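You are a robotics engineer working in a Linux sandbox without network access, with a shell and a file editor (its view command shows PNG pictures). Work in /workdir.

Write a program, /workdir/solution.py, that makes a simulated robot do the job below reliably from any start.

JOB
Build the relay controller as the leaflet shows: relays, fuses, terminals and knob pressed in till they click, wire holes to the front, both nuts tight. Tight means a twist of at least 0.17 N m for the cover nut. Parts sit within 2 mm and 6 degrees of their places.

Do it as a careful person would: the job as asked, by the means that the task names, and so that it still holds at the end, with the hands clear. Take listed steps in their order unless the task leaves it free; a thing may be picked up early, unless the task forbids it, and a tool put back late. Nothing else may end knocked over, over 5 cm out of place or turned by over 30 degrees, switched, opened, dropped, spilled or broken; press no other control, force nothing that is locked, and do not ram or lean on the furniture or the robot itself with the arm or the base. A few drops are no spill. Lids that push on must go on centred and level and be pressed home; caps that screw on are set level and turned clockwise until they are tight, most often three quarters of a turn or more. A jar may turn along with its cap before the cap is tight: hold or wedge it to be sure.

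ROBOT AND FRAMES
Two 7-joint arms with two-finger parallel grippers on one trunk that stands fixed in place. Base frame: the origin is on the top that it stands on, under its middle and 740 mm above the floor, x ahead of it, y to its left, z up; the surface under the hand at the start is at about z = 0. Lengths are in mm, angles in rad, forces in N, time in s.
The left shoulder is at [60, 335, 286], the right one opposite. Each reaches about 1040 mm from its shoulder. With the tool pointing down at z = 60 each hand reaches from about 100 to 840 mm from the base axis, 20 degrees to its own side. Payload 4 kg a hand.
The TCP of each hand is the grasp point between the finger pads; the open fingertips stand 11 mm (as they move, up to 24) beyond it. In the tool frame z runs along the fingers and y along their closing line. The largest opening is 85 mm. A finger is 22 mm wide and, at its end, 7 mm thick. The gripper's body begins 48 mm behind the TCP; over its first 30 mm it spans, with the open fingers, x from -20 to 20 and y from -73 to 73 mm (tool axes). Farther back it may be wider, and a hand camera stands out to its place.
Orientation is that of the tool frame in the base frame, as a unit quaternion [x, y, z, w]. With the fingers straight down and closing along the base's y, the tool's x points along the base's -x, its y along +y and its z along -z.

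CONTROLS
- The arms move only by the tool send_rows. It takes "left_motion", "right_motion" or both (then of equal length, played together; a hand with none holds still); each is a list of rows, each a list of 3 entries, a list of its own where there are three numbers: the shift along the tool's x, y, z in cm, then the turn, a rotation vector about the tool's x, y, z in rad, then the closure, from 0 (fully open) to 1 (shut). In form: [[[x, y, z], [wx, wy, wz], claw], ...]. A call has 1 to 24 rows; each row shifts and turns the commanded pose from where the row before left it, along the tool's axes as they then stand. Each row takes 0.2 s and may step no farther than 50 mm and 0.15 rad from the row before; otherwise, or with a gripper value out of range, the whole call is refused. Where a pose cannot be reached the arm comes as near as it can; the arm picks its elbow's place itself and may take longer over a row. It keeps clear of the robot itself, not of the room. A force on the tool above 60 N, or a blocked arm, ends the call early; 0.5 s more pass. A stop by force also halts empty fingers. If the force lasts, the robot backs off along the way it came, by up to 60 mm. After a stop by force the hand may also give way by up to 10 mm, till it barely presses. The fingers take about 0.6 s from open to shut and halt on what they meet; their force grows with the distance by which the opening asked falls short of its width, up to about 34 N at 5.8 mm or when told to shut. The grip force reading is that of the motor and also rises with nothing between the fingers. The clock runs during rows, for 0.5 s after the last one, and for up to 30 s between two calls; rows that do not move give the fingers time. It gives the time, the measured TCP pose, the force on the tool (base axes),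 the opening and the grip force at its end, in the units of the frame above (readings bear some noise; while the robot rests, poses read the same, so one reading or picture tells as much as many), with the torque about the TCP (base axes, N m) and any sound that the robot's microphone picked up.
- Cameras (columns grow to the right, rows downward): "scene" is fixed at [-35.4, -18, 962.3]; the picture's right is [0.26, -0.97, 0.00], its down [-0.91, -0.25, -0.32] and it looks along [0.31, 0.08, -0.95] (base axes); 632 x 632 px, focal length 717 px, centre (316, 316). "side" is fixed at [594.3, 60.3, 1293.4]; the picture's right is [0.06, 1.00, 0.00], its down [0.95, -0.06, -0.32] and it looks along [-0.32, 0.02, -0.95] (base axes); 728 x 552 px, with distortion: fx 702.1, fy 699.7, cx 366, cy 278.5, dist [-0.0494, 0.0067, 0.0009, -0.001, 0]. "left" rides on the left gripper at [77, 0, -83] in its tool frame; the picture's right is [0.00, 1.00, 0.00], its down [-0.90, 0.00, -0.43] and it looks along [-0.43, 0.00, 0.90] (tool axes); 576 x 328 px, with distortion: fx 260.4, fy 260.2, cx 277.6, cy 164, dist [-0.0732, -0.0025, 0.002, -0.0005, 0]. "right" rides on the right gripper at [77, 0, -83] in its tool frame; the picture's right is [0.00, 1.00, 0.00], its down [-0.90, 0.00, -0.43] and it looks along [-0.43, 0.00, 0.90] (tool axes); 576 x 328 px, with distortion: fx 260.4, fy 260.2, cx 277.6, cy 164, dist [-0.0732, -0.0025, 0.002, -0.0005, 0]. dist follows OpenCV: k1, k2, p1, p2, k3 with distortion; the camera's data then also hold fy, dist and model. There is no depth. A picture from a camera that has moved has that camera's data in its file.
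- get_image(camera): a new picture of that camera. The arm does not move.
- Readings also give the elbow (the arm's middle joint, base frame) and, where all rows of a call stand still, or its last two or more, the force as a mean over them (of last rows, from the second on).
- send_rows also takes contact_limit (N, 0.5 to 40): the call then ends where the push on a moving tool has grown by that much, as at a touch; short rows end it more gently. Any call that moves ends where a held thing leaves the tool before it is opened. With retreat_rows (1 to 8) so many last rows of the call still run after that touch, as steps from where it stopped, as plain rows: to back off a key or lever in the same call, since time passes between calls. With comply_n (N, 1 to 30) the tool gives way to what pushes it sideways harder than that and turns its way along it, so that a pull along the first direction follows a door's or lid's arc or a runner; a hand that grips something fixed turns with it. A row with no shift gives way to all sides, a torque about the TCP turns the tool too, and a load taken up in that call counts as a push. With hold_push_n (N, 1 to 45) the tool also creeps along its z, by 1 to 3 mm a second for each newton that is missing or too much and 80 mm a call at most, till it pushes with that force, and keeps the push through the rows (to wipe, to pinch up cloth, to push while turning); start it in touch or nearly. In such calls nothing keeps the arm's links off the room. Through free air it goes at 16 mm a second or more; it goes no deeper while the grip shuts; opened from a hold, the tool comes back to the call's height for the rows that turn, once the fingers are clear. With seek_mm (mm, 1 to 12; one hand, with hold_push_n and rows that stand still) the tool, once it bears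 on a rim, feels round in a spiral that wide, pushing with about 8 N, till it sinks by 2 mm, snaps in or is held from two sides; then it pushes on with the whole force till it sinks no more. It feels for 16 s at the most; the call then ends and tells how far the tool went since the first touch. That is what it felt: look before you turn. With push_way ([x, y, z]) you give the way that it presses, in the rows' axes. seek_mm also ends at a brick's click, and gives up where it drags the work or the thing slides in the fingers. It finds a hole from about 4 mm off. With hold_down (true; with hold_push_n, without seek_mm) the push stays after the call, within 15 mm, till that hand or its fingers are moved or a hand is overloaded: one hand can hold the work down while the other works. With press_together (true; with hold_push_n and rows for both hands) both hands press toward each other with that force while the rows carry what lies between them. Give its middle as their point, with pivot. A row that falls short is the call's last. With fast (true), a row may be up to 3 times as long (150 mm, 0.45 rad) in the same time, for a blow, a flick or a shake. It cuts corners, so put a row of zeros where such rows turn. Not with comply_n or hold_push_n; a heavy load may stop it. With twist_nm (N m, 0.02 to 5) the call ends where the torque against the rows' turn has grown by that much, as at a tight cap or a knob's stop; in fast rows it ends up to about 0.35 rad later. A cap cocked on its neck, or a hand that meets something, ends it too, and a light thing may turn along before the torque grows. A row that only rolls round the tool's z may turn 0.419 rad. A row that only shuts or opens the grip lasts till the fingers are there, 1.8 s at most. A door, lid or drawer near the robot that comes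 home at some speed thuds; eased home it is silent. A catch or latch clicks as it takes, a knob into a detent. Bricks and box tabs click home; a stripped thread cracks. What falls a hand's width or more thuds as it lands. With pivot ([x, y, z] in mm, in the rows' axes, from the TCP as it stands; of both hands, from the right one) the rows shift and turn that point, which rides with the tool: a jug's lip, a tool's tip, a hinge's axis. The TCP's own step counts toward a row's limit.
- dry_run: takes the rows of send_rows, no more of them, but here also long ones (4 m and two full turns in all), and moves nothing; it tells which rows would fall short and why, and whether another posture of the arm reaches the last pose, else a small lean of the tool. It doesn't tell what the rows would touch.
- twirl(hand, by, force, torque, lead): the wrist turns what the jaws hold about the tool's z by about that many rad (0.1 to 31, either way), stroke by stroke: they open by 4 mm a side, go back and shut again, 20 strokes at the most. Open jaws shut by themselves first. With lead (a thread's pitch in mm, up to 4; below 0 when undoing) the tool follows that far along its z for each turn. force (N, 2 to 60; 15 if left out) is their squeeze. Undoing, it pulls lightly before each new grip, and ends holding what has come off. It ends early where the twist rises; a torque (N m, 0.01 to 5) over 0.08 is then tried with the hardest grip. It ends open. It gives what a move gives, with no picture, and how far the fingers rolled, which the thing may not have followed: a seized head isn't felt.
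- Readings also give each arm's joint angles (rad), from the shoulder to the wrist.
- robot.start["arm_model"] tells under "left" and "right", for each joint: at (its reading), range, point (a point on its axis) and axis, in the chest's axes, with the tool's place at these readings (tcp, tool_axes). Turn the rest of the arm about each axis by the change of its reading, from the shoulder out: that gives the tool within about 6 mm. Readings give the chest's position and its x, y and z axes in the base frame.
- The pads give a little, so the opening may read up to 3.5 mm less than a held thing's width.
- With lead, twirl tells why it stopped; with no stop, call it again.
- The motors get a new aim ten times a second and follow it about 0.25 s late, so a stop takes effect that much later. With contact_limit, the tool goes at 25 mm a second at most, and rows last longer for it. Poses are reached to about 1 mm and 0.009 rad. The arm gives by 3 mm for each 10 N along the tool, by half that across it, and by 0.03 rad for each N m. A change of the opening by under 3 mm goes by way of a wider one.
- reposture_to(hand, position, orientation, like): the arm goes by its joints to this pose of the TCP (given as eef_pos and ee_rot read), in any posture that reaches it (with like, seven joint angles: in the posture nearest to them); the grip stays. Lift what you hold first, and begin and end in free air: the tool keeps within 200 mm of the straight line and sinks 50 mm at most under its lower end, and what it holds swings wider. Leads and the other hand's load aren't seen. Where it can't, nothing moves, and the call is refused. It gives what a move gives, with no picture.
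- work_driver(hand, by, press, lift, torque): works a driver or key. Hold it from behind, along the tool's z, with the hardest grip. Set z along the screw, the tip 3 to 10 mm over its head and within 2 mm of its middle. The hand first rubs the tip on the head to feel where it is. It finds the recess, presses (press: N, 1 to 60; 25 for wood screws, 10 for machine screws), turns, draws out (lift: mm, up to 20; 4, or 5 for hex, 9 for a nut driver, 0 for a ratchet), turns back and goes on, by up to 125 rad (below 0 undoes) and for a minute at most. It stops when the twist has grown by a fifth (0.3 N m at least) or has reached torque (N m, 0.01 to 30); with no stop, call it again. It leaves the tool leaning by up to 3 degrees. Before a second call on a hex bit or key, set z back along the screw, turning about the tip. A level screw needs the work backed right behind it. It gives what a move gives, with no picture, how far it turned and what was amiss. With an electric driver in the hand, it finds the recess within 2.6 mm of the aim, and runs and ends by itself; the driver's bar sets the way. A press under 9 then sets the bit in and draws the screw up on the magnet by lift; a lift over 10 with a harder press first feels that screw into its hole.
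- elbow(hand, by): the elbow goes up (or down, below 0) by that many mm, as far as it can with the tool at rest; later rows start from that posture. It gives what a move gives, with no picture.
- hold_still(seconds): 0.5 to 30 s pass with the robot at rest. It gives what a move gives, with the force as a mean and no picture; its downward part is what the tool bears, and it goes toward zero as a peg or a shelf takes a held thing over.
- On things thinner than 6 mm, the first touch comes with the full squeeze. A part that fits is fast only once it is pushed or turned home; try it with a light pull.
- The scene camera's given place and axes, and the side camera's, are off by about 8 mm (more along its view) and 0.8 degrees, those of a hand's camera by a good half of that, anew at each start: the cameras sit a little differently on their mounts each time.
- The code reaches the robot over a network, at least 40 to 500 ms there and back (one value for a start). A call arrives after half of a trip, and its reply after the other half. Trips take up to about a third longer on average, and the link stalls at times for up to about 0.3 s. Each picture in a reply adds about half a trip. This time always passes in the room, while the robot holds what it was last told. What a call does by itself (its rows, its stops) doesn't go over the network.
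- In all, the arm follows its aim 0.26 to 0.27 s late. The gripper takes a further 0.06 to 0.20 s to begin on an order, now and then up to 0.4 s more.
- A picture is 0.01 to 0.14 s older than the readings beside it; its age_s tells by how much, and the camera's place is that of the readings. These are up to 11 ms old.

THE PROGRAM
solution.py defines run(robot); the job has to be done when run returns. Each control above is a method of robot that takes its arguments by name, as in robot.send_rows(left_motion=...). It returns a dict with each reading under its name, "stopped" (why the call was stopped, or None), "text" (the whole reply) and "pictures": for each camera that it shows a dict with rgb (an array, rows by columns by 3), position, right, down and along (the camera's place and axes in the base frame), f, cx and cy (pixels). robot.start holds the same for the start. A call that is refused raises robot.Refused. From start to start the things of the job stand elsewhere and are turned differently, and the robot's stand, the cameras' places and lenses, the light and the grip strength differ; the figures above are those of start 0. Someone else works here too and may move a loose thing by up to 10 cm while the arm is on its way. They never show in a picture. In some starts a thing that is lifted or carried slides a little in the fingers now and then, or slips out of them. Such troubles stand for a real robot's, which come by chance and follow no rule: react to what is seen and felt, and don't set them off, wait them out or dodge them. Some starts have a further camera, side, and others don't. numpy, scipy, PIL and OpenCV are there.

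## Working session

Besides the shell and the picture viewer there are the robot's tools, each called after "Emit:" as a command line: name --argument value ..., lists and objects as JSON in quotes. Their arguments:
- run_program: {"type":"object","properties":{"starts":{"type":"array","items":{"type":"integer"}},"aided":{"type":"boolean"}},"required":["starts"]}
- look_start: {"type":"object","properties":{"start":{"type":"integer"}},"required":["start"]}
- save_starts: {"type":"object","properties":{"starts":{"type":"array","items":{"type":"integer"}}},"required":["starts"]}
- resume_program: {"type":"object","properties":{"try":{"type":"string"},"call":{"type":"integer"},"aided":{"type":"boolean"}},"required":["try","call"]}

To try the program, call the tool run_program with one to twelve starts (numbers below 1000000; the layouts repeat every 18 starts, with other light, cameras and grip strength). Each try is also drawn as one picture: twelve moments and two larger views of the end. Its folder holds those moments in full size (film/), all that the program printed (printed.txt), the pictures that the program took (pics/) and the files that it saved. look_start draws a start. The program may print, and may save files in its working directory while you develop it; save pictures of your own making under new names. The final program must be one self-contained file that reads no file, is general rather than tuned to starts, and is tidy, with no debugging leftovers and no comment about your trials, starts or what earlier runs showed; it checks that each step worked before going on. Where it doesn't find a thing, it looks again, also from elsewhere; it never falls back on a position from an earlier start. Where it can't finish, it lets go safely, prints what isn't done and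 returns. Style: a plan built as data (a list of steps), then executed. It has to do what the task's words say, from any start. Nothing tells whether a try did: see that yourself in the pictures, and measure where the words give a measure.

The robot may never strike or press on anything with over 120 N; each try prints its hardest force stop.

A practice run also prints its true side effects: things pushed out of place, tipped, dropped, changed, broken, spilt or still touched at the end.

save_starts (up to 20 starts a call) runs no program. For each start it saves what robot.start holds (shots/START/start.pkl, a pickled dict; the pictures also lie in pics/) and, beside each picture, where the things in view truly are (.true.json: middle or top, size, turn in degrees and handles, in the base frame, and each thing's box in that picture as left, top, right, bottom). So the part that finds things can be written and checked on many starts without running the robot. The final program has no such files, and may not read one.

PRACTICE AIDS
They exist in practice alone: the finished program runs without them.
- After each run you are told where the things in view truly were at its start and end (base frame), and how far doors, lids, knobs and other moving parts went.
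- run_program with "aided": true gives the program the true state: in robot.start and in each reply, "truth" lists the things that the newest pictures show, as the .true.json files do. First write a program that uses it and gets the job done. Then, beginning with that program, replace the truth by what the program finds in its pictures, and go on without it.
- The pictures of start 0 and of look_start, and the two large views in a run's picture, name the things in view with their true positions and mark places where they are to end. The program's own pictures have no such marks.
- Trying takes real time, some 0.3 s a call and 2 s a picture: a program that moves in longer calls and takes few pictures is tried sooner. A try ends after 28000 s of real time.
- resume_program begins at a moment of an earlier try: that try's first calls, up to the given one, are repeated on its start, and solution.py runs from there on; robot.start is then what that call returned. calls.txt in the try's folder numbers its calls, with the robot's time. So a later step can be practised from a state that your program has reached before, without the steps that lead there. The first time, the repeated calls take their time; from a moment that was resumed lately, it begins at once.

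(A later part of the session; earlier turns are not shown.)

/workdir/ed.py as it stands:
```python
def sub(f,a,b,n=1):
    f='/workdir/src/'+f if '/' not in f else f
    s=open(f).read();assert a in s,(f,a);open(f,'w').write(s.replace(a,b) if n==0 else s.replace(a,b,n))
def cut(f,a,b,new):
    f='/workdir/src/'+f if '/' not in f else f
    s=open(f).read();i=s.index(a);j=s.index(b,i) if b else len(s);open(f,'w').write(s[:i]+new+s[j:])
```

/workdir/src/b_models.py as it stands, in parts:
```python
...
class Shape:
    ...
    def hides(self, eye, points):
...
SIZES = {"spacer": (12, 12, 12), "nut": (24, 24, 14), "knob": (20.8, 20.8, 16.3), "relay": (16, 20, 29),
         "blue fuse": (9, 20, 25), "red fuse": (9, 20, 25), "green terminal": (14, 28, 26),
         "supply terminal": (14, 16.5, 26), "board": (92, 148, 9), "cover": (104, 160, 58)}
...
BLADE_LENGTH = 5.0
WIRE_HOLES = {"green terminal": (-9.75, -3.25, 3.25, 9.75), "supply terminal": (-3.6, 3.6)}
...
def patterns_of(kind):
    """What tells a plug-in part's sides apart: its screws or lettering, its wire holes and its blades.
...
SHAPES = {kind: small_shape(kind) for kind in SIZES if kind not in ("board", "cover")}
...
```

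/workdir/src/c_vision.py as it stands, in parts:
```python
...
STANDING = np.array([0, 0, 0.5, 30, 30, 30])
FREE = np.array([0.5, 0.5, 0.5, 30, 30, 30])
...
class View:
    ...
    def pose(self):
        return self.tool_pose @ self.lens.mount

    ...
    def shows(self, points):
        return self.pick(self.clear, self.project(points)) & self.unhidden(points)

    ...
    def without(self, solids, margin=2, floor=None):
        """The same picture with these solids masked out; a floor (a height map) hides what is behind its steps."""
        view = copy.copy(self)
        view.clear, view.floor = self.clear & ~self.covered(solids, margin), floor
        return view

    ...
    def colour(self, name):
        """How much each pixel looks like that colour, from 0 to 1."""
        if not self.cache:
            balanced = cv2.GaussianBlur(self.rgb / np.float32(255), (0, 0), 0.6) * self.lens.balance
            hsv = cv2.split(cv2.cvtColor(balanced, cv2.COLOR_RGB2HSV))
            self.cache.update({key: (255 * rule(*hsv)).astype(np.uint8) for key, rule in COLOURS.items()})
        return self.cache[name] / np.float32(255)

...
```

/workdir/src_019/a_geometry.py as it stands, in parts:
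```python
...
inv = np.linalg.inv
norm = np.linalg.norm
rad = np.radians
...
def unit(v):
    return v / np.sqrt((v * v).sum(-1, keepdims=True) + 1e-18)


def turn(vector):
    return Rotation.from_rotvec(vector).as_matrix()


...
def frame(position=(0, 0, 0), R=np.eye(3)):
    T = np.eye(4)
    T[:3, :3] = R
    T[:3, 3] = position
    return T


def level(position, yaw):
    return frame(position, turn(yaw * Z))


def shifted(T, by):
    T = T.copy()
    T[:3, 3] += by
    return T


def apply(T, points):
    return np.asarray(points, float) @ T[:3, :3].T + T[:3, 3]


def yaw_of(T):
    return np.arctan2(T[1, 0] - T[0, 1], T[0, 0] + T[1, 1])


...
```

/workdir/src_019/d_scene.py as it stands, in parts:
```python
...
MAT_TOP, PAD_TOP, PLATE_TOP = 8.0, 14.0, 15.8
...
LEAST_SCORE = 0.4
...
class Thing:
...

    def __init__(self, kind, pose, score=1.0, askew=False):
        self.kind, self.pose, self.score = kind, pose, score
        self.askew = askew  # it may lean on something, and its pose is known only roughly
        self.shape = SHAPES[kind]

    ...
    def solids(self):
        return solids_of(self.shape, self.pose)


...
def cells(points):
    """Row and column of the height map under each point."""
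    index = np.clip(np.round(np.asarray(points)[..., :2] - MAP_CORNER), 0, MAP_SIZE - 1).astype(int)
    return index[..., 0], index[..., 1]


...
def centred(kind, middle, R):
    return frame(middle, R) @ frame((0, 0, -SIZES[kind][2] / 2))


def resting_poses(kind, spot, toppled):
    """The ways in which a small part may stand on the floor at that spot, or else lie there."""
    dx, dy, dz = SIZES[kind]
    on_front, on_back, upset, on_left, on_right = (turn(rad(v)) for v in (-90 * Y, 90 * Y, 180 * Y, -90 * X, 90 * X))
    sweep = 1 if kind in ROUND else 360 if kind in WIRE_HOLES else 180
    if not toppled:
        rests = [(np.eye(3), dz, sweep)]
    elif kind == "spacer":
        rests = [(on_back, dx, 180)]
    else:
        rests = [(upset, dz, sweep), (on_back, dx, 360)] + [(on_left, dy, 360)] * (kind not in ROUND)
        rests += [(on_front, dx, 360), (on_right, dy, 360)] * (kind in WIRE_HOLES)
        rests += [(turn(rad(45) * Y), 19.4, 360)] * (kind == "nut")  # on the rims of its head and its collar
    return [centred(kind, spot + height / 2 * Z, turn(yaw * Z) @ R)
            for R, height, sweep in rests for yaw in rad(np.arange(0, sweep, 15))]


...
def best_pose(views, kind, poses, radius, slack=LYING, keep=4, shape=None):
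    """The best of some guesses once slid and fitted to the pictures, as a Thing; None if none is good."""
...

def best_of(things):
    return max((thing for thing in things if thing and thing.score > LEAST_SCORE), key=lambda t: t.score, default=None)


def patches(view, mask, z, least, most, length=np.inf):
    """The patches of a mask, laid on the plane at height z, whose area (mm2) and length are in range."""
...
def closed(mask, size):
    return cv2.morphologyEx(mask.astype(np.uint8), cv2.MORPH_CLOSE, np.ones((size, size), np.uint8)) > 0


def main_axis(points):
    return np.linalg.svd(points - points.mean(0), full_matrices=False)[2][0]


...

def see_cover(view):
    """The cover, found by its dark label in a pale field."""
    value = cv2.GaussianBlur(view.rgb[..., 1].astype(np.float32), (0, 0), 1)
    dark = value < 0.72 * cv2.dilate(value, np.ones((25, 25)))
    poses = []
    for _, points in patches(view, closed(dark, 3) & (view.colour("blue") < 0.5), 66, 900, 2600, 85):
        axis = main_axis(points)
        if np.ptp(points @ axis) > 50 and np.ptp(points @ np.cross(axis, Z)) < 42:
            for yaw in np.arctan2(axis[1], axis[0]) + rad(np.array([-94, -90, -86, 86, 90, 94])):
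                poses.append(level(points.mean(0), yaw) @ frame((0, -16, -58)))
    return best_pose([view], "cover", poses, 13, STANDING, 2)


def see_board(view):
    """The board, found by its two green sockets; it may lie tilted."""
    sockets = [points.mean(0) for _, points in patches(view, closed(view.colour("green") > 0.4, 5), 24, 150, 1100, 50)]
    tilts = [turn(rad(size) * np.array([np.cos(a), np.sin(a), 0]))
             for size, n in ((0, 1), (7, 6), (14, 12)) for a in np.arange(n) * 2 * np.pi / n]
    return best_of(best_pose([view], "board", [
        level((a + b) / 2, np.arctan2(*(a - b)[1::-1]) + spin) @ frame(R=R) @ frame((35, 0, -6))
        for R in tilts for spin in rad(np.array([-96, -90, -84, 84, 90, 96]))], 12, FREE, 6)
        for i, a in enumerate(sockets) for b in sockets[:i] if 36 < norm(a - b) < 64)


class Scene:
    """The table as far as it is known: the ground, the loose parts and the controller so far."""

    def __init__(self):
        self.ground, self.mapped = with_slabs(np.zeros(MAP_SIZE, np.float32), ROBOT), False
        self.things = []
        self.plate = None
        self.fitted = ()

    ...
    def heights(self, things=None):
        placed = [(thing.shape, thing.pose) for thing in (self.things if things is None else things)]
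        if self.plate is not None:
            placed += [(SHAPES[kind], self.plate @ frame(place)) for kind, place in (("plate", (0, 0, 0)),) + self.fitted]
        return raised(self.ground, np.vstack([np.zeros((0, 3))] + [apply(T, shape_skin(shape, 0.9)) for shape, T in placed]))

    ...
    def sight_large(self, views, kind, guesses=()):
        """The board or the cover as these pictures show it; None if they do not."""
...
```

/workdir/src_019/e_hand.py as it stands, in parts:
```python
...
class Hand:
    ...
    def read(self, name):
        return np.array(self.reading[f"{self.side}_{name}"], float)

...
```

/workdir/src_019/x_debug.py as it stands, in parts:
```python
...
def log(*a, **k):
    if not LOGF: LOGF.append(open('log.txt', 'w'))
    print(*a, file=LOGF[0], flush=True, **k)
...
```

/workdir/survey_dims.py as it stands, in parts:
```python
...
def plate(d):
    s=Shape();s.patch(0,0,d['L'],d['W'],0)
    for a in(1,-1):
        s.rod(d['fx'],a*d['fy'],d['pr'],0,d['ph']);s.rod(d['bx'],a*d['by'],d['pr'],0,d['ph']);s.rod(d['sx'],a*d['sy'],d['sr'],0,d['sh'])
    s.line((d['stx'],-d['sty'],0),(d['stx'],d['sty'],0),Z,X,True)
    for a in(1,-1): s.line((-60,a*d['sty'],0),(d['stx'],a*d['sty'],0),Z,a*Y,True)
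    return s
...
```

```bash
cd /workdir && sed -n 260,500p src/h_job.py; cat src/x_debug.py main_dev.py main_drop.py build.sh res.sh lib.py t.py summ.py
```

```text
        self.tried.append(thing.middle)
        return thing

    def fetch(self, step):
        """Grips a part for this step in a way that suits its place; gives the hand that holds it."""
        thing = self.choose_part(step.kind)
        for _ in range(7):
            carry, direct = self.pick_up(thing, self.target_site(step))
            if direct:
                return carry.hand
            carry.hand.lift()
            thing = self.put_down(carry.hand, carry.leaving)
        raise Trouble(f"the {step.kind} cannot be brought into a good grip")

    def pick_up(self, thing, target):
        """Looks at a thing from close by until it is sure how to take it, and grips it."""
        scene, lookout = self.scene, self.lookout
        carry, direct = self.plan_carry(thing, target)
        views = []
        for _ in range(6):
            hand = carry.hand if carry else self.hands[int(thing.middle[1] < 0)]
            T = carry.taking.pose @ carry.grip.pose if carry else frame(thing.middle, hand.at_ease[:3, :3])
            log("carry", direct, hand.side, carry and "%.2f %s w%.0f c%.2f" % (carry.cost, pt(carry.grip.pose), *carry.grip[1:]), "at", pt(T), "to", carry and pt(carry.leaving.pose @ carry.grip.pose))  # DBG
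            hover = shifted(T, (max(solid[:, 2].max() for solid in thing.solids()) + 50 - T[2, 3]) * Z)
            if views and not carry:
                raise Trouble(f"no grip on the {thing.kind} is free")
            if views and gap(hover, hand.pose)[0] < 20 and gap(hover, hand.pose)[1] < 0.4:
                self.take(hand, thing, carry.grip, carry.taking)
                return carry, direct
            hand.claw = 0.0
            if carry and thing.kind not in SMALL:
                R = (carry.leaving.pose @ carry.grip.pose)[:3, :3]
                self.clear_views = lookout.looks(hand, [aimed_at(scene.plate[:3, 3] + 25 * Z, R, 200)])
            plain = carry and T[2, 2] < -0.9 and not thing.askew
            views = lookout.side_views(hand, thing, T[:3, :3], 1 if plain else 2)
            try:
                views += [lookout.look_from(hand, hover)] if carry or not views else []
            except Blocked:
                (carry, direct), views = self.plan_carry(thing, target), []
                continue
            before, thing = thing, lookout.find_again(thing, views)
            same = carry and direct and not thing.askew and norm(thing.middle - before.middle) < 5
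            kept = same and target.holding(thing.pose) is None and source_site(scene, thing).stance(hand, carry.grip, T)
            if kept and kept.cost < carry.taking.cost + 0.6 and gap(kept.pose @ carry.grip.pose, T)[1] < 0.2:
                carry = carry._replace(taking=kept)
            else:
                carry, direct = self.plan_carry(thing, target)
        raise Trouble(f"the {thing.kind} cannot be reached")

    def take(self, hand, thing, grip, stance):
        T = stance.pose @ grip.pose
        above = shifted(T, (min(14.0, SIZES[thing.kind][2]) + 4) * Z)
        hand.claw, hand.aim = 1 - stance.opening / OPEN, hand.pose
        hand.move(frame((*T[:2, 3], hand.aim[2, 3]), T[:3, :3]))
        free = hand.move(above, 12, contact_limit=8)
        if free:
            hand.settle(above, 0.9)
            free = hand.lower_to(T[2, 3], 6) or hand.pose[2, 3] < T[2, 3] + 1.5
        if free:
            hand.settle(T, 0.9)
            hand.open_to(0)
        if not free or abs(hand.width - grip.width) > 2.5:
            hand.let_go(max(stance.opening, hand.width + 6))
            hand.shun(T)
            self.lookout.phantoms.append(thing.middle)
            raise Trouble(f"the fingers missed the {thing.kind}")
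        planned = inv(grip.pose)
        hand.load = Thing(thing.kind, shifted(planned, (inv(hand.pose) @ stance.pose - planned)[:3, 3] * (1, 0, 1)))
        hand.held_width, hand.origin = hand.width, stance
        self.scene.things.remove(thing)

    def put_down(self, hand, stance):
        """Sets the load down at a stance; gives it as a loose thing."""
        load = hand.load
        T = stance.pose @ inv(load.pose)
        self.lookout.measure_load(hand, self.lookout.look_from(hand, shifted(T, 50 * Z)))
        T = shifted(T, (stance.pose - T @ load.pose)[:3, 3])
        if hand.move(shifted(T, 14 * Z), 10, contact_limit=4):
            hand.settle(shifted(T, 14 * Z), 0.6)
            hand.lower_to(T[2, 3] - 4, 3, 2)
        hand.let_go(stance.opening)
        self.scene.things.append(Thing(load.kind, stance.pose))
        return self.scene.things[-1]

    # Fitting it

    def stance_for(self, hand, step):
        stance = self.target_site(step).stance(hand, Grip(inv(hand.load.pose), hand.held_width, 0), hand.pose)
        if not stance:
            raise Trouble(f"the {step.kind} cannot be fitted the way it is held")
        return stance

    def approach(self, hand, step, stance):
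        """Brings the load to just above its guide, led by a picture of both; gives the tool's final pose and stance."""
        scene, load = self.scene, hand.load
        goal = inv(scene.plate) @ stance.pose
        high, rise = max(step.entry + 22, STUD_TOP + 14) - step.place[2], step.entry + 8 - step.place[2]
        view = self.lookout.look_from(hand, shifted(stance.pose @ inv(load.pose), high * Z))
        before = load.pose
        self.lookout.measure_load(hand, view)
        views = [view.without(solids_of(load.shape, view.tool_pose @ load.pose), 3)] + self.clear_views * (step.kind not in SMALL)
        if not self.lookout.measure_controller(views):
            raise Trouble("the controller is not where it was")
        if gap(before, load.pose)[1] > rad(5):
            stance = self.stance_for(hand, step)
            goal = inv(scene.plate) @ stance.pose
        T = scene.plate @ goal @ inv(load.pose)
        hand.move(shifted(T, high * Z))
        if not hand.move(shifted(T, rise * Z), 10, contact_limit=5):
            hand.move(shifted(T, high * Z))
            hand.check_load()
            raise Trouble(f"the {step.kind} has met something on its way down")
        hand.settle(shifted(T, rise * Z), 0.5, apply(load.pose, [(0, 0, 0)] if step.kind in SMALL else [(*stud, 0) for stud in STUDS]))
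        hand.check_load()
        return T, stance

    def above(self, hand, T):
        """How far the tool is above a pose."""
        log("  short of the seat by", (hand.pose - T)[:3, 3], "turned", np.degrees(turn_vector(hand.pose @ inv(T))))  # DBG
        hand.check_load()
        return (hand.pose - T)[2, 3]

    def slip_on(self, hand, T, stance):
        for _ in range(2):
            hand.lower_to(T[2, 3] + stance.lift + 0.5, 4)
            if self.above(hand, T) < max(stance.lift + 2, 12):
                return True
            hand.push(8, seek_mm=4)
        return False

    def lower_over_studs(self, hand, T, stance):
        for _ in range(4):
            hand.lower_to(T[2, 3] - 2, 5)
            if self.above(hand, T) < 1.5:
                return True
            hand.push(9, seek_mm=3)
        return False

    def click_in(self, hand, T, stance):
        """Presses till the part clicks; one that was found in its place may have clicked before."""
        was_in = self.above(hand, T) < 2.5
        hand.sounds = ""
        hand.lower_to(T[2, 3] - 3, 4, 3)
        for force, seek in ((22, {}), (18, {"seek_mm": 3}), (30, {})):
            if self.above(hand, T) < 13 and "snap" not in hand.sounds:
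                hand.push(force, 8, **seek)
        return "snap" in hand.sounds and self.above(hand, T) < 7 or was_in

    def screw_on(self, hand, T, stance):
        hand.lower_to(T[2, 3] - 3, 3, 3)
        if self.above(hand, T) > 3:
            hand.push(5, seek_mm=3)
        start = self.above(hand, T)
        if start > NUT_TRAVEL + 6:
            return False
        base, hand.load = apply(T @ hand.load.pose, (0, 0, 0)), None
        for call in range(8):
            if call or start < 3:
                hand.aim = hand.pose
                hand.open_to(37)
                height = NUT_HOLD + max(1.8, min(start, NUT_TRAVEL) - 1.9 * call)
                hand.move(frame(base + height * Z, swing(hand.aim[:3, 2], -Z) @ hand.aim[:3, :3]))
            hand.command("twirl", hand=hand.side, by=12, force=20, torque=NUT_TORQUE, lead=NUT_PITCH)
            hand.aim = hand.pose
            self.above(hand, T)  # DBG
            if "shut on nothing" in hand.reading["text"]:
                break
            if "rose to the torque" in hand.reading["text"]:
                if self.height_by_touch(hand) < base[2] + SIZES["nut"][2] + 2.5:
                    return True
                hand.move(frame(base + (NUT_HOLD + 4) * Z, hand.aim[:3, :3]), 6, contact_limit=5)
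                hand.command("twirl", hand=hand.side, by=-15, force=30, lead=-NUT_PITCH)
                break
        hand.let_go(40)
        raise Trouble("the nut does not run down its thread")

    def height_by_touch(self, hand):
        """Feels for the top of what stands between the open fingers, and ends above it with open fingers."""
        hand.shift(16 * Z, 8)
        hand.open_to(0)
        hand.lower_to(hand.pose[2, 3] - 20, 3, 2)
        top = hand.pose[2, 3] - fingertip(0)
        log("  top felt at", top - PLATE_TOP)  # DBG
        hand.shift(8 * Z, 8)
        hand.open_to(37)
        return top

    def carry_out(self, step):
        hand = self.fetch(step)
        fit_it = getattr(self, step.action.replace(" ", "_"))
        in_place = self.target_site(step).holding(hand.pose @ hand.load.pose) is not None
        if not in_place:
            hand.lift()
        for _ in range(3):
            stance = self.stance_for(hand, step)
            if in_place:
                T, in_place = shifted(hand.pose, (stance.pose - hand.pose @ hand.load.pose)[2, 3] * Z), False
            else:
                T, stance = self.approach(hand, step, stance)
            if fit_it(hand, T, stance):
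                hand.let_go(max(stance.opening, hand.width))
                if step.action == "slip on":  # the other actions are checked by feel and sound
                    self.lookout.confirm(hand, step)
                self.scene.fitted += ((step.kind, step.place),)
                return
            hand.aim = hand.pose
            hand.shift((step.entry + 14 - step.place[2] - self.above(hand, T)) * Z, 5)
        hand.shun(T)
        raise Trouble(f"the {step.kind} does not go into its place")

    def free_hands(self):
        """Puts back what a hand still holds."""
        for hand in self.hands:
            if hand.load:
                with suppress(Trouble):
                    self.put_down(hand, hand.origin)
            if hand.load:
                with suppress(Trouble):
                    hand.aim = hand.pose
                    hand.lower_to(0, 3, 10)
                    hand.let_go(hand.held_width + 8)

    def complete(self, steps):
        """Tries the first of these steps until it is done, looking at the table afresh after each trouble."""
        step, self.tried = steps[0], []
        for attempt in range(ATTEMPTS):
            try:
                if attempt or not self.scene.mapped:
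                    self.lookout.survey(steps, attempt in (2, 4, 6))
                self.carry_out(step)
                return True
            except Trouble as trouble:
                print(f"{step.action} {step.kind}: {trouble}")
                log("TROUBLE", step.kind, trouble)  # DBG
                self.free_hands()
        return False

    def withdraw(self):
        for hand in sorted(self.hands, key=lambda hand: hand.pose[2, 3]):
            with suppress(Trouble):
                hand.park()


import pickle, time
np.set_printoptions(precision=2, suppress=True, linewidth=200)
LOGF, PICS, NCALL, T0 = [], [], [0], time.time()
def log(*a, **k):
    if not LOGF: LOGF.append(open('log.txt', 'w'))
    print(*a, file=LOGF[0], flush=True, **k)
def ps(T): return '(%.2f %.2f %.2f | yaw %.1f tilt %.1f)' % (*T[:3, 3], np.degrees(yaw_of(T)), np.degrees(tilt_of(T)))
def pt(T): return '(%.1f %.1f %.1f | yaw %.1f tilt %.1f)' % (*T[:3, 3], np.degrees(yaw_of(T[:3, :3] @ downward(0).T)), 180 - np.degrees(tilt_of(T)))
def extra(r):
    return ' / '.join(x for x in r['text'].split('\n') if x and not x.startswith(('t:', 'left_', 'right_', 'chest', 'left joints', 'right joints')))
def sent(h, control, a):
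    NCALL[0] += 1
    e = extra(h.reading).replace('; the commanded pose is now the measured one', '').replace("; the commanded pose now lies on the row's line, as far along as the tool got", '').replace('the force on the tool changed by as much as was asked', 'TOUCH')
    o = ' '.join('%s=%s' % kv for kv in a.items() if kv[0] in ('contact_limit', 'hold_push_n', 'seek_mm', 'by', 'twist_nm')).replace('contact_limit', 'cl').replace('hold_push_n', 'push')
    log('   #%d %s t%.0f %s %s' % (NCALL[0], h.side[0], h.reading['t'], 'n%d' % len(a[h.side + '_motion']) if control == 'send_rows' else control, pt(h.pose)), 'F', h.read('contact_force'), *(['M', h.read('moment')] if control == 'twirl' or 'twist_nm' in a else []), 'w%.1f' % h.width, o, e[:400])
def keep(h, view):
    NCALL[0] += 1
    view.n = len(PICS)
    PICS.append(dict(side=h.side, rgb=cv2.imencode('.png', view.rgb.astype(np.uint8))[1], fitted=h.scene.fitted, tool=view.tool, focal=view.focal, centre=view.centre, warp=view.warp, opening=view.opening,
                     mount=h.lens.mount, offset=h.lens.offset, balance=h.lens.balance, load=h.load and (h.load.kind, h.load.pose), q=h.read('joint angles'),
                     things=[(t.kind, t.pose) for t in h.scene.things], plate=h.scene.plate))
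    log('   #%d %s PIC %d' % (NCALL[0], h.side[0], view.n))
def dump(job):
    for p in PICS:
        if p['rgb'].ndim == 3: p['rgb'] = cv2.imencode('.png', p['rgb'])[1]
    pickle.dump(dict(pics=PICS, lenses={h.side: vars(h.lens) for h in job.hands}, ground=job.scene.ground.astype(np.float16)), open('pics.pkl', 'wb'))
import zlib, base64, traceback
def save_state(job, i):
    S = job.scene
    d = dict(i=i, ground=S.ground.astype(np.float16), things=[(t.kind, t.pose, t.score) for t in S.things], plate=S.plate, fitted=S.fitted,
             hands=[dict(lens=vars(h.lens), offsets=h.offsets, claw=h.claw, parked=h.parked, aim=h.aim) for h in job.hands])
    open('state_%02d.b64' % i, 'wb').write(base64.b64encode(zlib.compress(pickle.dumps(d))))
    log('STATE', i, 'call', NCALL[0], 'real %.0f' % (time.time() - T0))
def load_state(job, text):
    d = pickle.loads(zlib.decompress(base64.b64decode(text))); S = job.scene
    S.ground, S.things, S.plate = d['ground'].astype(np.float32), [Thing(*t) for t in d['things']], d['plate']
    S.mapped = True; S.fitted = tuple((s.kind, s.place) for s in PLAN[:d['i']])
    for h, e in zip(job.hands, d['hands']):
        vars(h.lens).update(e.pop('lens')); vars(h).update(e)
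    return d['i']

STATE = None
STOP = 99

def run(robot):
    job = Job(robot)
    try:
        first = load_state(job, STATE) if STATE else 0
        for i, step in list(enumerate(PLAN))[first:STOP]:
            if i: save_state(job, i)
            log('=====', i, step.kind, step.place)
            if not job.complete(PLAN[i:]):
                log('GIVEN UP', i); print('Not done from', i); break
        else: log('ALL DONE')
        job.withdraw()
    except Exception:
        log(traceback.format_exc())
    dump(job)

STATE = None
STOP = 99

DROPS = {434.5: (1, 8, 14), 435.6: (5, 10, 16), 452.1: (2, 9, 15), 361.8: (6, 12, 14), 449.4: (3, 11, 16), 540.2: (7, 8, 13), 410.6: (4, 10, 15), 427.4: (), 501.8: (0, 12, 13), 400.7: (4, 5, 16)}
NAMES = {'controller board': 'board', 'controller cover': 'cover', 'cover nut': 'nut', 'plug-in relay': 'relay'}
ARMED, TRUE = [], {}
plain_follow = Hand.follow
def follow(self, poses, **options):
    if ARMED and self.load and len(poses) > 10 and not options:
        k = min(ARMED.pop(), len(poses) - 3)
        if not plain_follow(self, poses[:k]): return False
        log('  TEST DROP', self.load.kind, 'at', pt(self.pose))
        self.open_to(self.width + 8); self.open_to(0)
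        return plain_follow(self, poses[k:])
    return plain_follow(self, poses, **options)
Hand.follow = follow
class Watch:
    def __init__(s, robot): s.r, s.kind = robot, None
    def __getattr__(s, name): return getattr(s.r, name)
    def get_image(s, **a):
        r = s.r.get_image(**a)
        for t in r.get('truth') or []:
            key = (t['name'], *np.round(np.array(t['centre']) / 3), round(t['tilt'] / 10))
            if NAMES.get(t['name'], t['name']).endswith(s.kind) and key not in TRUE and t['centre'][2] < 100:
                TRUE[key] = 1; log('      truth', t['name'], t['centre'], t['yaw'], t['tilt'])
        return r

def run(robot):
    drops = DROPS.get(round(robot.start['left_eef_pos'][0], 1), ())
    robot = Watch(robot)
    job = Job(robot)
    try:
        first = load_state(job, STATE) if STATE else 0
        for i, step in list(enumerate(PLAN))[first:STOP]:
            if i: save_state(job, i)
            log('=====', i, step.kind, step.place)
            robot.kind = step.kind; ARMED[:] = [3 + (i + drops[0]) % 6] if i in drops else []
            if not job.complete(PLAN[i:]):
                log('GIVEN UP', i); print('Not done from', i); break
        else: log('ALL DONE')
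        job.withdraw()
    except Exception:
        log(traceback.format_exc())
    dump(job)
#!/bin/bash
# build.sh [main]  -> solution.py with debug hooks ; build.sh final -> clean
cd /workdir
if [ "$1" = final ]; then cat src/[a-t]_*.py | grep -v '# DBG$' > solution.py
else cat src/[a-t]_*.py src/x_debug.py ${1:-/workdir/main_dev.py} > solution.py; fi
python3 -m py_compile solution.py && wc -l solution.py
#!/bin/bash
# res.sh RUN STEP [STOP]  -> builds a resuming solution.py, prints the call number
cd /workdir; d=$(ls -d runs/$1* | head -1)
python3 - <<PY
s=open('/workdir/main_dev.py').read().replace('STATE = None','STATE = %r'%open('$d/state_%02d.b64'%$2).read()).replace('STOP = 99','STOP = ${3:-99}')
open('/tmp/main_r.py','w').write(s)
PY
./build.sh /tmp/main_r.py; grep "^STATE $2 " $d/log.txt
import os,glob,pickle,sys
os.environ['OMP_NUM_THREADS']='1';os.environ['OPENBLAS_NUM_THREADS']='1'
for f in sorted(glob.glob('/workdir/src/[a-t]_*.py')): exec(compile(open(f).read(),f,'exec'))
from mont import mont
from truth_tab import truth
cv2.setNumThreads(1)
np.set_printoptions(precision=2,suppress=True,linewidth=200)
def draw(v,items,scale=3,around=None,half=50):
    im=cv2.resize(v.rgb.astype(np.uint8),None,fx=scale,fy=scale,interpolation=cv2.INTER_CUBIC)
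    for sh,T in items:
        if isinstance(sh,str): sh=SHAPES[sh]
        for p in v.edges_of(sh,T)[1]: cv2.circle(im,tuple(np.round(((p+.5)*scale-.5)*16).astype(int).tolist()),12,(255,255,0),-1,cv2.LINE_AA,4)
    if around is not None:
        u,w=(v.project(np.array(around,float))*scale).astype(int);h=half*scale
        im=np.pad(im,((h,h),(h,h),(0,0)));u=np.clip(u,0,576*scale);w=np.clip(w,0,328*scale);im=im[w:w+2*h,u:u+2*h]
    return np.ascontiguousarray(im)
def oldviews(run):
    L=pickle.load(open(f'/workdir/runs/{run}/log.pkl','rb'));lens={'left':Lens(),'right':Lens()};V=[]
    for e in L:
        if e[0]=='truth': continue
        tag,sd,r,last=e
        v=View(r['pictures'][sd],lens[sd],last[sd+'_grip_width']);v.side=sd;v.tag=tag;v.last=last;V.append(v)
    return V,lens
def ps(T): return '(%.2f %.2f %.2f | yaw %.1f tilt %.1f)'%(*T[:3,3],np.degrees(yaw_of(T)),np.degrees(tilt_of(T)))
def load(run):
    d=pickle.load(open(sorted(glob.glob(f'/workdir/runs/{run}*/pics.pkl'))[0],'rb'));lens={}
    for sd,L in d['lenses'].items(): lens[sd]=Lens();vars(lens[sd]).update(L)
    class Lazy(dict):
        def __missing__(s,i):
            p=d['pics'][i];C=p['tool']@MOUNT
            v=View(dict(rgb=cv2.imdecode(p['rgb'],1),position=C[:3,3],right=C[:3,0],down=C[:3,1],along=C[:3,2],f=p['focal'][0],fy=p['focal'][1],cx=p['centre'][0],cy=p['centre'][1],dist=p['warp']),lens[p['side']],p['opening'])
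            v.side=p['side'];v.p=p;v.n=i;s[i]=v;return v
    V=Lazy();V.n=len(d['pics']);V.ground=d['ground'].astype(np.float32)
    return V
import zlib,base64,time
def pt(T): return '(%.1f %.1f %.1f | yaw %.1f tilt %.1f)' % (*T[:3, 3], np.degrees(yaw_of(T[:3, :3] @ downward(0).T)), 180 - np.degrees(tilt_of(T)))
class FakeRobot: start=pickle.load(open('/workdir/shots/0/start.pkl','rb'))
def log(*a,**k): print(*a,**k)
def state(run,i=0,step=None):
    job=Job(FakeRobot);d=pickle.loads(zlib.decompress(base64.b64decode(open(sorted(glob.glob(f'/workdir/runs/{run}*/state_{i:02d}.b64'))[0]).read())));S=job.scene
    S.ground,S.things,S.plate=d['ground'].astype(np.float32),[Thing(*t) for t in d['things']],d['plate']
    S.mapped=True;S.fitted=tuple((s.kind,s.place) for s in PLAN[:i if step is None else step])
    return job
from lib import *
from multiprocessing import Pool
def setup(run,pic):
    V=load(run);job=Job(FakeRobot);S=job.scene;p=V[pic].p
    S.ground=V.ground;S.plate=p['plate'];S.fitted=p['fitted'];S.mapped=True
    S.things=[Thing(k,T) for k,T in p['things']]
    return V,job
def f(a):
    run,pics,kind=a
    V,job=setup(run,pics[0]);t=time.time()
    th=job.scene.all_of(kind)
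    if not th: return print(a,'none known')
    th=min(th,key=lambda t:norm((t.middle-V[pics[-1]].tool[:3,3])[:2]))
    try: n=job.lookout.find_again(th,[V[i] for i in pics])
    except Trouble as e: print(a,e)
    print(a,'was',ps(th.pose),'%.0fs'%(time.time()-t),flush=True)
if __name__=='__main__':
    Pool(2).map(f,[('016_start59',p,'blue fuse') for p in ((105,106),(131,132),(157,158),(183,184))]+[('016_start54',(125,126),'nut')],1)
# per-step summary of dev logs:  summ.py RUNPREFIX kind
import sys,glob,re
pre,kind=sys.argv[1],sys.argv[2]
W=int(sys.argv[3]) if len(sys.argv)>3 else 420
for f in sorted(glob.glob(f'runs/{pre}*/log.txt')):
    for blk in open(f).read().split('=====')[1:]:
        L=blk.split('\n')
        if kind not in L[0]: continue
        o=f.split('start')[1].split('/')[0]+' s'+L[0].split()[0]
        for l in L:
            if l.startswith('carry'): c=l
            if l.startswith('found'): o+=' F'+re.search(r' (\d\.\d\d) ',l).group(1)+'a'*('askew' in l)
            if l.startswith('load'):
                m=re.search(r'tilt ([\d.]+)\) (w\d+)',c)
                o+=' | %s %s L%s %s %s%s a%s'%(c.split()[2][0],'' if 'True' in c else 'via',m and m.group(1)[:-2],m and m.group(2),re.search(r' (\d\.\d\d) ',l).group(1),' SWUNG'*('SWUNG' in l),re.search(r'across (\S+)',l).group(1))
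            if l.startswith('controller'): o+=' K'+l.split()[-1]
            if 'short of' in l:
                v=' (%.1f %.1f %.1f)'%tuple(map(float,re.search(r'\[(.*?)\]',l).group(1).split()))
                if not o.endswith(v): o+=v
            if 'push=' in l: o+=' P'+re.search(r'push=(\d+)',l).group(1)+'s'*('seek' in l)
            if 'twirl' in l: o+=' T'
            if 'TEST DROP' in l: o+=' DROP'
            if 'top felt' in l: o+=' top%.1f'%float(l.split()[-1])
            if 'heard' in l: o+=' '+re.search(r'heard: ([^/]*)',l).group(1).strip().upper()
            if l.startswith('confirm'): o+=' C'+re.search(r' (\d\.\d\d)',l).group(1)
            if l.startswith('TROUBLE'): o+=' !!'+l[8:].split(' the ',1)[-1][len(kind):][:28]
        print(o[:W])
```

```bash
cd /workdir && cat tmp/c2.py tmp/d.py tmp/b.py t3.py ed.py; ls runs | tail -15; du -sh runs; df -h . | tail -1
```

```text
from lib import *
from multiprocessing import Pool
FL=[np.eye(3),turn(np.pi*Z),turn(np.pi*X),turn(np.pi*Y)]
def ev(v,kind,T):
    eye=apply(inv(T),v.eye);out=[]
    for j,(P,M,N) in enumerate(patterns_of(kind)):
        facing=(N@unit(eye-P.mean(0))).max()
        ok=~SHAPES[kind].hides(eye,P+0.1*N.sum(0))&v.shows(apply(T,P))
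        if facing>0.2 and (ok&M).sum()>0.4*M.sum() and (ok&~M).sum()>10:
            out.append(('B' if len(N)==2 else 'T' if N[0,2] else 'H',facing,ok.mean(),max(v.likeness(apply(T,P[ok]+d),M[ok]) for d in (0*Y,0.6*Y,-0.6*Y))))
    return out
def f(run):
    V=load(run);res=[]
    for r,k,pics,T0,sc,_ in R:
        if r!=run: continue
        job=Job(FakeRobot);S=job.scene;p=V[pics[-1]].p
        S.ground=V.ground;S.plate=p['plate'];S.fitted=p['fitted'];S.things=[Thing(a,T) for a,T in p['things']]
        t=Thing(k,T0);th=min(S.all_of(k),key=lambda o:norm(t.middle-o.middle))
        S.things.remove(th);floor=S.heights();views=[V[i].without([],0,floor) for i in pics]
        Ts=[centred(k,t.middle,t.pose[:3,:3]@Q@F) for Q in [np.eye(3),turn(np.pi/2*X)][:1+(k=='green terminal')] for F in (FL if k in WIRE_HOLES else FL[::2])]
        res.append((run,k,pics,Ts,sc,[[ev(v,k,T) for v in views] for T in Ts]))
        for i in pics: V.pop(i)
    return res
R=pickle.load(open('tmp/marks.pkl','rb'))
if __name__=='__main__':
    Q=sum(Pool(2).map(f,sorted({r[0] for r in R}),1),[])
    pickle.dump(Q,open('tmp/marks2.pkl','wb'));print(len(Q))
from lib import *
R=pickle.load(open('tmp/marks2.pkl','rb'))
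import collections
st=collections.defaultdict(list);mg=collections.defaultdict(list)
def tot(E): return sum(min(1,2*f)*s*(c-0.3) for e in E for t,f,s,c in e)
for run,k,pics,Ts,sc,E in R:
    T=Ts[0];s=np.array([tot(e) for e in E])
    if T[2,2]>0.9 and T[2,3]>12 and not (run=='019_start73' and pics[0]>62):
        mg[k].append(s[0]-s[1:].max())
        for h in range(len(E)):
            for e in E[h]:
                for t,f,_,c in e: st[k,h,t].append(c)
    else:
        h=s.argmax();print(run,k,pics,s,'-> z',Ts[h][:3,2].round(1),'x',Ts[h][:3,0].round(1),'margin %.2f'%(s[h]-np.sort(s)[-2]))
for key in sorted(st): print(key,len(st[key]),np.percentile(st[key],[0,10,50,90,100]))
for k in mg: print(k,np.percentile(mg[k],[0,10,50,90,100]))
from lib import *
from multiprocessing import Pool
def f(run):
    try: job=state(run,4)
    except Exception as e: return
    S=job.scene;th=S.all_of('board')[0];t=time.time()
    src,tg=source_site(S,th),job.target_site(PLAN[4])
    c=choose_carry(job.hands,'board',src,tg);t1=time.time()-t
    G=grips_of('board');G2=list(compress(G,src.admits(G)&tg.admits(G)));out=[]
    for g in G2:
        for h in job.hands:
            a=src.stance(h,g,h.at_ease)
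            b=a and tg.stance(h,g,a.pose@g.pose)
            if b: out.append((g.cost+a.cost+b.cost,h.side,g,a.cost,b.cost))
    out.sort(key=lambda e:e[0])
    print(run,ps(th.pose),'now',c and '%.2f'%c.cost,'%.0fs'%t1,len(G),len(G2),'feasible',len(out),'%.0fs'%(time.time()-t),*['\n     %.2f %s %s w%.0f g%.2f a%.2f b%.2f'%(o[0],o[1],pt(o[2].pose),o[2].width,o[2].cost,o[3],o[4]) for o in out[:1]],flush=True)
if __name__=='__main__':
    Pool(2).map(f,[os.path.basename(r) for r in sorted(glob.glob('runs/01[69]_*'))],1)
from lib import *
import lib
from multiprocessing import Pool
def plan(job,th,step,label):
    S=job.scene;S.things.append(th);t=time.time();o=label
    for n in range(5):
        c,d=job.plan_carry(th,job.target_site(step))
        if not c: o+=' NONE';break
        o+=' | %s c%.1f w%.0f tilt %.0f>%.0f'%(c.hand.side[0],c.cost,c.grip.width,180-np.degrees(tilt_of(c.taking.pose@c.grip.pose)),180-np.degrees(tilt_of(c.leaving.pose@c.grip.pose)))
        if d: break
        S.things.remove(th);th=Thing(th.kind,c.leaving.pose);S.things.append(th);o+=' up%s'%np.round(th.pose[2,:3]).astype(int)
    else: o+=' LOOP'
    S.things.remove(th)
    return o+' %.0fs'%(time.time()-t)
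def g(a):
    run,k=a;rng=np.random.default_rng(k);out=[]
    job=state(run,k);S=job.scene;step=PLAN[k];kind=step.kind
    th=S.all_of(kind)[0];S.things.remove(th)
    poses=resting_poses(kind,np.zeros(3),True)
    ups={tuple(np.round(T[2,:3],2)) for T in poses}
    H=S.heights()
    for up in ups:
        for rep in range(2 if k in (14,1) else 1):
            while True:
                p=np.r_[rng.uniform(170,480),rng.uniform(-350,350),0];p[2]=H[cells(p)]
                c=p+np.array([(x,y,0) for x in range(-20,21,4) for y in range(-20,21,4)])
                if p[2]<15 and np.ptp(H[cells(c)])<0.1: break
            c=[T for T in poses if tuple(np.round(T[2,:3],2))==up];T=shifted(c[rng.integers(len(c))],p)
            print(plan(job,Thing(kind,T),step,'%s up%s at %s'%(kind,np.round(up,1),p.round())),flush=True)
    return ""
if __name__=='__main__':
    for o in Pool(2).imap(g,[('016_start55',k) for k in (14,10,12,8)]): print(o,flush=True)
def sub(f,a,b,n=1):
    f='/workdir/src/'+f if '/' not in f else f
    s=open(f).read();assert a in s,(f,a);open(f,'w').write(s.replace(a,b) if n==0 else s.replace(a,b,n))
def cut(f,a,b,new):
    f='/workdir/src/'+f if '/' not in f else f
    s=open(f).read();i=s.index(a);j=s.index(b,i) if b else len(s);open(f,'w').write(s[:i]+new+s[j:])
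016_start69
016_start70
016_start71
017_start0
017_start5
019_start72
019_start73
019_start74
019_start76
019_start77
019_start78
019_start79
019_start83
019_start85
019_start88
2.0G	runs
/dev/vda        252G  3.6G   78G   5% /
```

```bash
cd /workdir && cat > tmp/e1.py <<'EOF'
import sys; sys.path.insert(0,'/workdir')
from ed import *
# ---- scene
sub('d_scene.py','''    def __init__(self, kind, pose, score=1.0, askew=False):
        self.kind, self.pose, self.score = kind, pose, score
        self.askew = askew  # it may lean on something, and its pose is known only roughly
''','''    def __init__(self, kind, pose, score=1.0, askew=False, oriented=False):
        self.kind, self.pose, self.score = kind, pose, score
        self.askew = askew  # it may lean on something, and its pose is known only roughly
        self.oriented = oriented  # it is known which way round it is
''')
sub('d_scene.py','''        rests += [(turn(rad(45) * Y), 19.4, 360)] * (kind == "nut")  # on the rims of its head and its collar
''','''        rests += [(turn(rad(45) * Y), 19.4, 360)] * (kind == "nut")  # on the rims of its head and its collar
        rests += [(np.eye(3), dz + 2 * BLADE_LENGTH, sweep)] * (kind == "relay")  # on its blades
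''')
sub('d_scene.py','''def best_of(things):
    return max((thing for thing in things if thing and thing.score > LEAST_SCORE), key=lambda t: t.score, default=None)
''','''def best_of(things, least=LEAST_SCORE):
    return max((thing for thing in things if thing and thing.score > least), key=lambda t: t.score, default=None)


def ways_round(thing):
    """The poses in which a plug-in part would have about the same outline."""
    turns = [0 * X, 180 * X] + [180 * Y, 180 * Z] * (thing.kind in WIRE_HOLES)
    quarters = [0 * X] + [90 * X] * (thing.kind == "green terminal")
    return [centred(thing.kind, thing.middle, thing.pose[:3, :3] @ turn(rad(q)) @ turn(rad(t))) for q in quarters for t in turns]


def marks_score(views, kind, T):
    """How well the marks of a plug-in part at T show in the pictures; below 0 where they are missing."""
    score = 0.0
    for view in views:
        eye = apply(inv(T), view.eye)
        for points, marked, normals in patterns_of(kind):
            facing = (normals @ unit(eye - points.mean(0))).max()
            shown = ~SHAPES[kind].hides(eye, points + 0.1 * normals.sum(0)) & view.shows(apply(T, points))
            if facing > 0.2 and (shown & marked).sum() > 0.4 * marked.sum() and (shown & ~marked).sum() > 10:
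                likeness = max(view.likeness(apply(T, points[shown] + by * Y), marked[shown]) for by in (0, 0.6, -0.6))
                score += min(1, 2 * facing) * shown.mean() * (likeness - 0.3)
    return score
''')
sub('d_scene.py','''    return best_pose([view], "cover", poses, 13, STANDING, 2)
''','''    if tilted:
        return best_pose([view], "cover", [T @ frame(label, R) @ frame(-label) for T in poses for R in TILTS], 15, FREE, 6)
    return best_pose([view], "cover", poses, 13, STANDING, 2)
''')
sub('d_scene.py','''def see_cover(view):
    """The cover, found by its dark label in a pale field."""
''','''def see_cover(view, raised_by=0.0, tilted=False):
    """The cover, found by its dark label in a pale field."""
    label = np.array([0, 16, 58])
''')
sub('d_scene.py','< 0.5), 66, 900, 2600, 85):','< 0.5), 66 + raised_by, 900, 2600, 85):')
sub('d_scene.py','@ frame((0, -16, -58)))','@ frame(-label))')
cut('d_scene.py','def see_board(view):','class Scene:','''def see_board(view, raised_by=0.0, tilted=True):
    """The board, found by its two green sockets."""
    green = closed(view.colour("green") > 0.4, 5)
    sockets = [points.mean(0) for _, points in patches(view, green, 24 + raised_by, 150, 1100, 50)]
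    return best_of(best_pose([view], "board", [
        level((a + b) / 2, np.arctan2(*(a - b)[1::-1]) + spin) @ frame(R=R) @ frame((35, 0, -6))
        for R in TILTS[:19] for spin in rad(np.array([-96, -90, -84, 84, 90, 96]))], 12, FREE, 6)
        for i, a in enumerate(sockets) for b in sockets[:i] if 36 < norm(a - b) < 64)


''')
EOF
grep -n "TROUBLE\|TEST DROP\|truth.*cover" runs/019_start77/log.txt | tail -32; grep -c . runs/019_start77/log.txt; grep -h "slipped" runs/016*/log.txt runs/01[0-5]*/log.txt | sort | uniq -c
```

```text
192:  TEST DROP spacer at (279.3 216.0 126.0 | yaw -89.8 tilt 0.2)
196:TROUBLE spacer the spacer has slipped out of the fingers
278:TROUBLE board no grip on the board is free
322:TROUBLE board no grip on the board is free
391:TROUBLE board no grip on the board is free
448:TROUBLE board the board has slipped out of the fingers
705:TROUBLE blue fuse the blue fuse has slipped out of the fingers
887:  TEST DROP green terminal at (291.2 -75.4 143.5 | yaw 89.7 tilt 0.4)
891:TROUBLE green terminal the green terminal has slipped out of the fingers
1019:TROUBLE green terminal the green terminal cannot be reached
1168:TROUBLE green terminal the green terminal cannot be reached
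1286:      truth controller cover [424.0, 282.0, 37.0] -84.0 0
1304:TROUBLE cover the cover has slipped out of the fingers
1306:      truth controller cover [394.0, 224.0, 48.0] -85.0 8
1340:TROUBLE cover the cover is no longer where it was
1397:TROUBLE cover the cover is no longer where it was
1445:TROUBLE cover no cover is in sight
1494:TROUBLE cover no cover is in sight
1543:TROUBLE cover no cover is in sight
1592:TROUBLE cover no cover is in sight
1650:TROUBLE cover the cover is no longer where it was
1652
      1 TROUBLE knob the knob has slipped out of the fingers
      3 TROUBLE nut the nut has slipped out of the fingers
```

```bash
cd /workdir && python3 - <<'EOF'
s=open('tmp/e1.py').read()
s=s[:s.index("sub('d_scene.py','''    return best_pose([view], \"cover\"")]
s+=r"""
cut('d_scene.py','def see_cover(view):','class Scene:','''def cover_marks(view, z):
    \"\"\"Where the dark label in the cover's pale top may be, if at height z: its middle and its long axis.\"\"\"
    value = cv2.GaussianBlur(view.rgb[..., 1].astype(np.float32), (0, 0), 1)
    dark = value < 0.72 * cv2.dilate(value, np.ones((25, 25)))
    for _, points in patches(view, closed(dark, 3) & (view.colour("blue") < 0.5), z, 900, 2600, 85):
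        axis = main_axis(points)
        if np.ptp(points @ axis) > 50 and np.ptp(points @ np.cross(axis, Z)) < 42:
            yield points.mean(0), axis


def board_marks(view, z):
    \"\"\"The same for the board's pair of green sockets.\"\"\"
    sockets = [points.mean(0) for _, points in patches(view, closed(view.colour("green") > 0.4, 5), z, 150, 1100, 50)]
    return [((a + b) / 2, a - b) for i, a in enumerate(sockets) for b in sockets[:i] if 36 < norm(a - b) < 64]


def see_large(view, kind, steepest=0, raised_by=0):
    \"\"\"The board or the cover, found by its mark; it may be tilted by so many degrees and lie higher than usual.\"\"\"
    marks, z, mark = (cover_marks, 66, (0, 16, 58)) if kind == "cover" else (board_marks, 24, (-35, 0, 6))
    tilts = [turn(rad(size) * np.array([np.cos(a), np.sin(a), 0])) for size in range(0, steepest + 1, 7)
             for a in np.linspace(0, 2 * np.pi, max(1, size - 1), endpoint=False)]
    return best_of(best_pose([view], kind, [
        level(middle, np.arctan2(axis[1], axis[0]) + spin) @ frame(R=R) @ inv(frame(mark))
        for R in tilts for spin in rad(np.array([-95, -90, -85, 85, 90, 95]))], 13, FREE, 6 if steepest else 2)
        for middle, axis in marks(view, z + raised_by))


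''')
cut('d_scene.py','    def sight_large(self','def clues','''    def sight_large(self, views, kind, guesses=()):
        \"\"\"The board or the cover as these pictures show it; None if they do not.\"\"\"
        thing = best_pose(views, kind, list(guesses), 12, FREE, 1)
        for steepest, raised_by in ((14 * (kind == "board"), 0), (14, 14), (28, 30)):
            if not thing or thing.score < 0.55:
                first = best_of(see_large(view, kind, steepest, raised_by) for view in views)
                seeing = first and [view for view in views if view.shows(first.solids()[0]).mean() > 0.4]
                thing = best_of([thing, best_pose(seeing, kind, [first.pose], 4, FREE) or first if seeing else first])
        return best_of([thing], 0.46)


''')
sub('h_job.py','seen += [see_cover(view) for view in views if','seen += [see_large(view, "cover") for view in views if')
sub('h_job.py','scene.plate = shifted(plate.pose, (PLATE_TOP - plate.pose[2, 3]) * Z)','scene.plate = level((*plate.pose[:2, 3], PLATE_TOP), yaw_of(plate.pose))')
sub('d_scene.py','above.min() < 5 and','above.min() < BLADE_LENGTH + 1 and')
sub('d_scene.py','''        self.fitted = ()

''','''        self.fitted = ()
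        self.least_score = LEAST_SCORE  # that a part which lies askew must reach

''')
sub('d_scene.py','''  # DBG
        return best_of(found)
''','''  # DBG
        return best_of(found, self.least_score)

    def rank_ways_round(self, views, thing):
        \"\"\"The ways round in which a plug-in part may be, as (score, pose), best first.
        Its blades sink into nothing but the foam or a socket, and only they can hold it up above the floor.\"\"\"
        floor = self.heights([other for other in self.things if other is not thing])
        views, ranked = [view.without([], 0, floor) for view in views], []
        ground = floor[cells(thing.middle)]
        afloat = thing.middle[2] - SIZES[thing.kind][2] / 2 - ground > BLADE_LENGTH / 2
        for T in ways_round(thing):
            expected = 0.3 if ground >= PAD_TOP or afloat else -1.0
            ranked.append((marks_score(views, thing.kind, T) + expected * (T[2, 2] > 0.95), T))
        log("ways round", thing.kind, *["%.2f z%s x%s" % (s, T[:3, 2].round(1), T[:3, 0].round(1)) for s, T in sorted(ranked, key=lambda entry: -entry[0])[:2]])  # DBG
        return sorted(ranked, key=lambda entry: -entry[0])
''')
"""
open('tmp/e1.py','w').write(s)
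EOF
python3 tmp/e1.py && grep -h "^seen cover\|^found cover" runs/01[69]*/log.txt | awk '{print $3}' | sort -n | tr '\n' ' '; echo;  grep -h "^seen board\|^found board" runs/01[69]*/log.txt | awk '{print $3}' | sort -n | tr '\n' ' '; grep -h -A1 "slipped" runs/01[69]*/log.txt | head -3;  grep -h -B2 "slipped" runs/01[69]*/log.txt | grep -o " w[0-9.-]* " | sort | uniq -c
```

```text
0.47 0.55 0.63 0.64 0.65 0.66 0.66 0.66 0.66 0.66 0.67 0.68 0.68 0.68 0.68 0.68 0.69 0.69 0.69 0.69 0.69 0.69 0.69 0.69 0.69 0.70 0.70 0.70 0.70 0.70 0.70 0.70 0.70 0.71 0.71 0.71 0.71 0.71 0.71 0.71 0.71 0.72 0.72 0.72 0.72 0.72 0.72 0.73 0.73 0.73 0.73 0.73 0.73 0.73 0.73 0.74 0.74 0.75 0.75 0.75 0.75 0.75 0.75 0.75 0.75 0.75 0.76 0.76 0.76 0.76 0.76 0.76 0.76 0.76 0.76 0.76 0.76 0.77 0.77 0.77 0.77 0.77 0.77 0.77 0.77 0.78 0.78 0.78 0.78 0.78 0.79 0.79 0.80 0.80 0.80 0.80 0.80 0.81 0.82 0.82 0.82 0.82 0.83 0.83 0.84 0.84 0.84 0.84 0.85 0.85 0.85 0.85 0.85 0.85 0.87 
0.48 0.53 0.53 0.54 0.54 0.54 0.54 0.54 0.54 0.55 0.55 0.55 0.56 0.56 0.56 0.56 0.56 0.56 0.56 0.56 0.56 0.57 0.57 0.57 0.58 0.58 0.58 0.58 0.58 0.58 0.58 0.58 0.58 0.58 0.58 0.58 0.58 0.58 0.58 0.59 0.59 0.59 0.59 0.59 0.59 0.59 0.59 0.60 0.60 0.60 0.60 0.60 0.60 0.60 0.60 0.60 0.60 0.60 0.60 0.61 0.61 0.61 0.61 0.61 0.61 0.61 0.61 0.62 0.62 0.62 0.63 0.63 0.63 0.64 0.64 0.65 0.66 0.66 0.66 0.66 0.66 0.66 0.66 0.66 0.66 0.67 0.67 0.67 0.67 0.67 0.67 0.67 0.68 0.68 0.70 TROUBLE nut the nut has slipped out of the fingers
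   #421 l t1066 n10 (469.5 319.5 289.7 | yaw 89.8 tilt 11.9) F [-0.5  0.   0.7] w0.2  
--
     11  w0.0 
      1  w0.1 
      5  w0.2 
      2  w0.3 
      2  w0.4 
      1  w20.3 
      1  w20.4 
      1  w21.1 
      1  w24.8 
      1  w4.4 
      1  w45.2 
```

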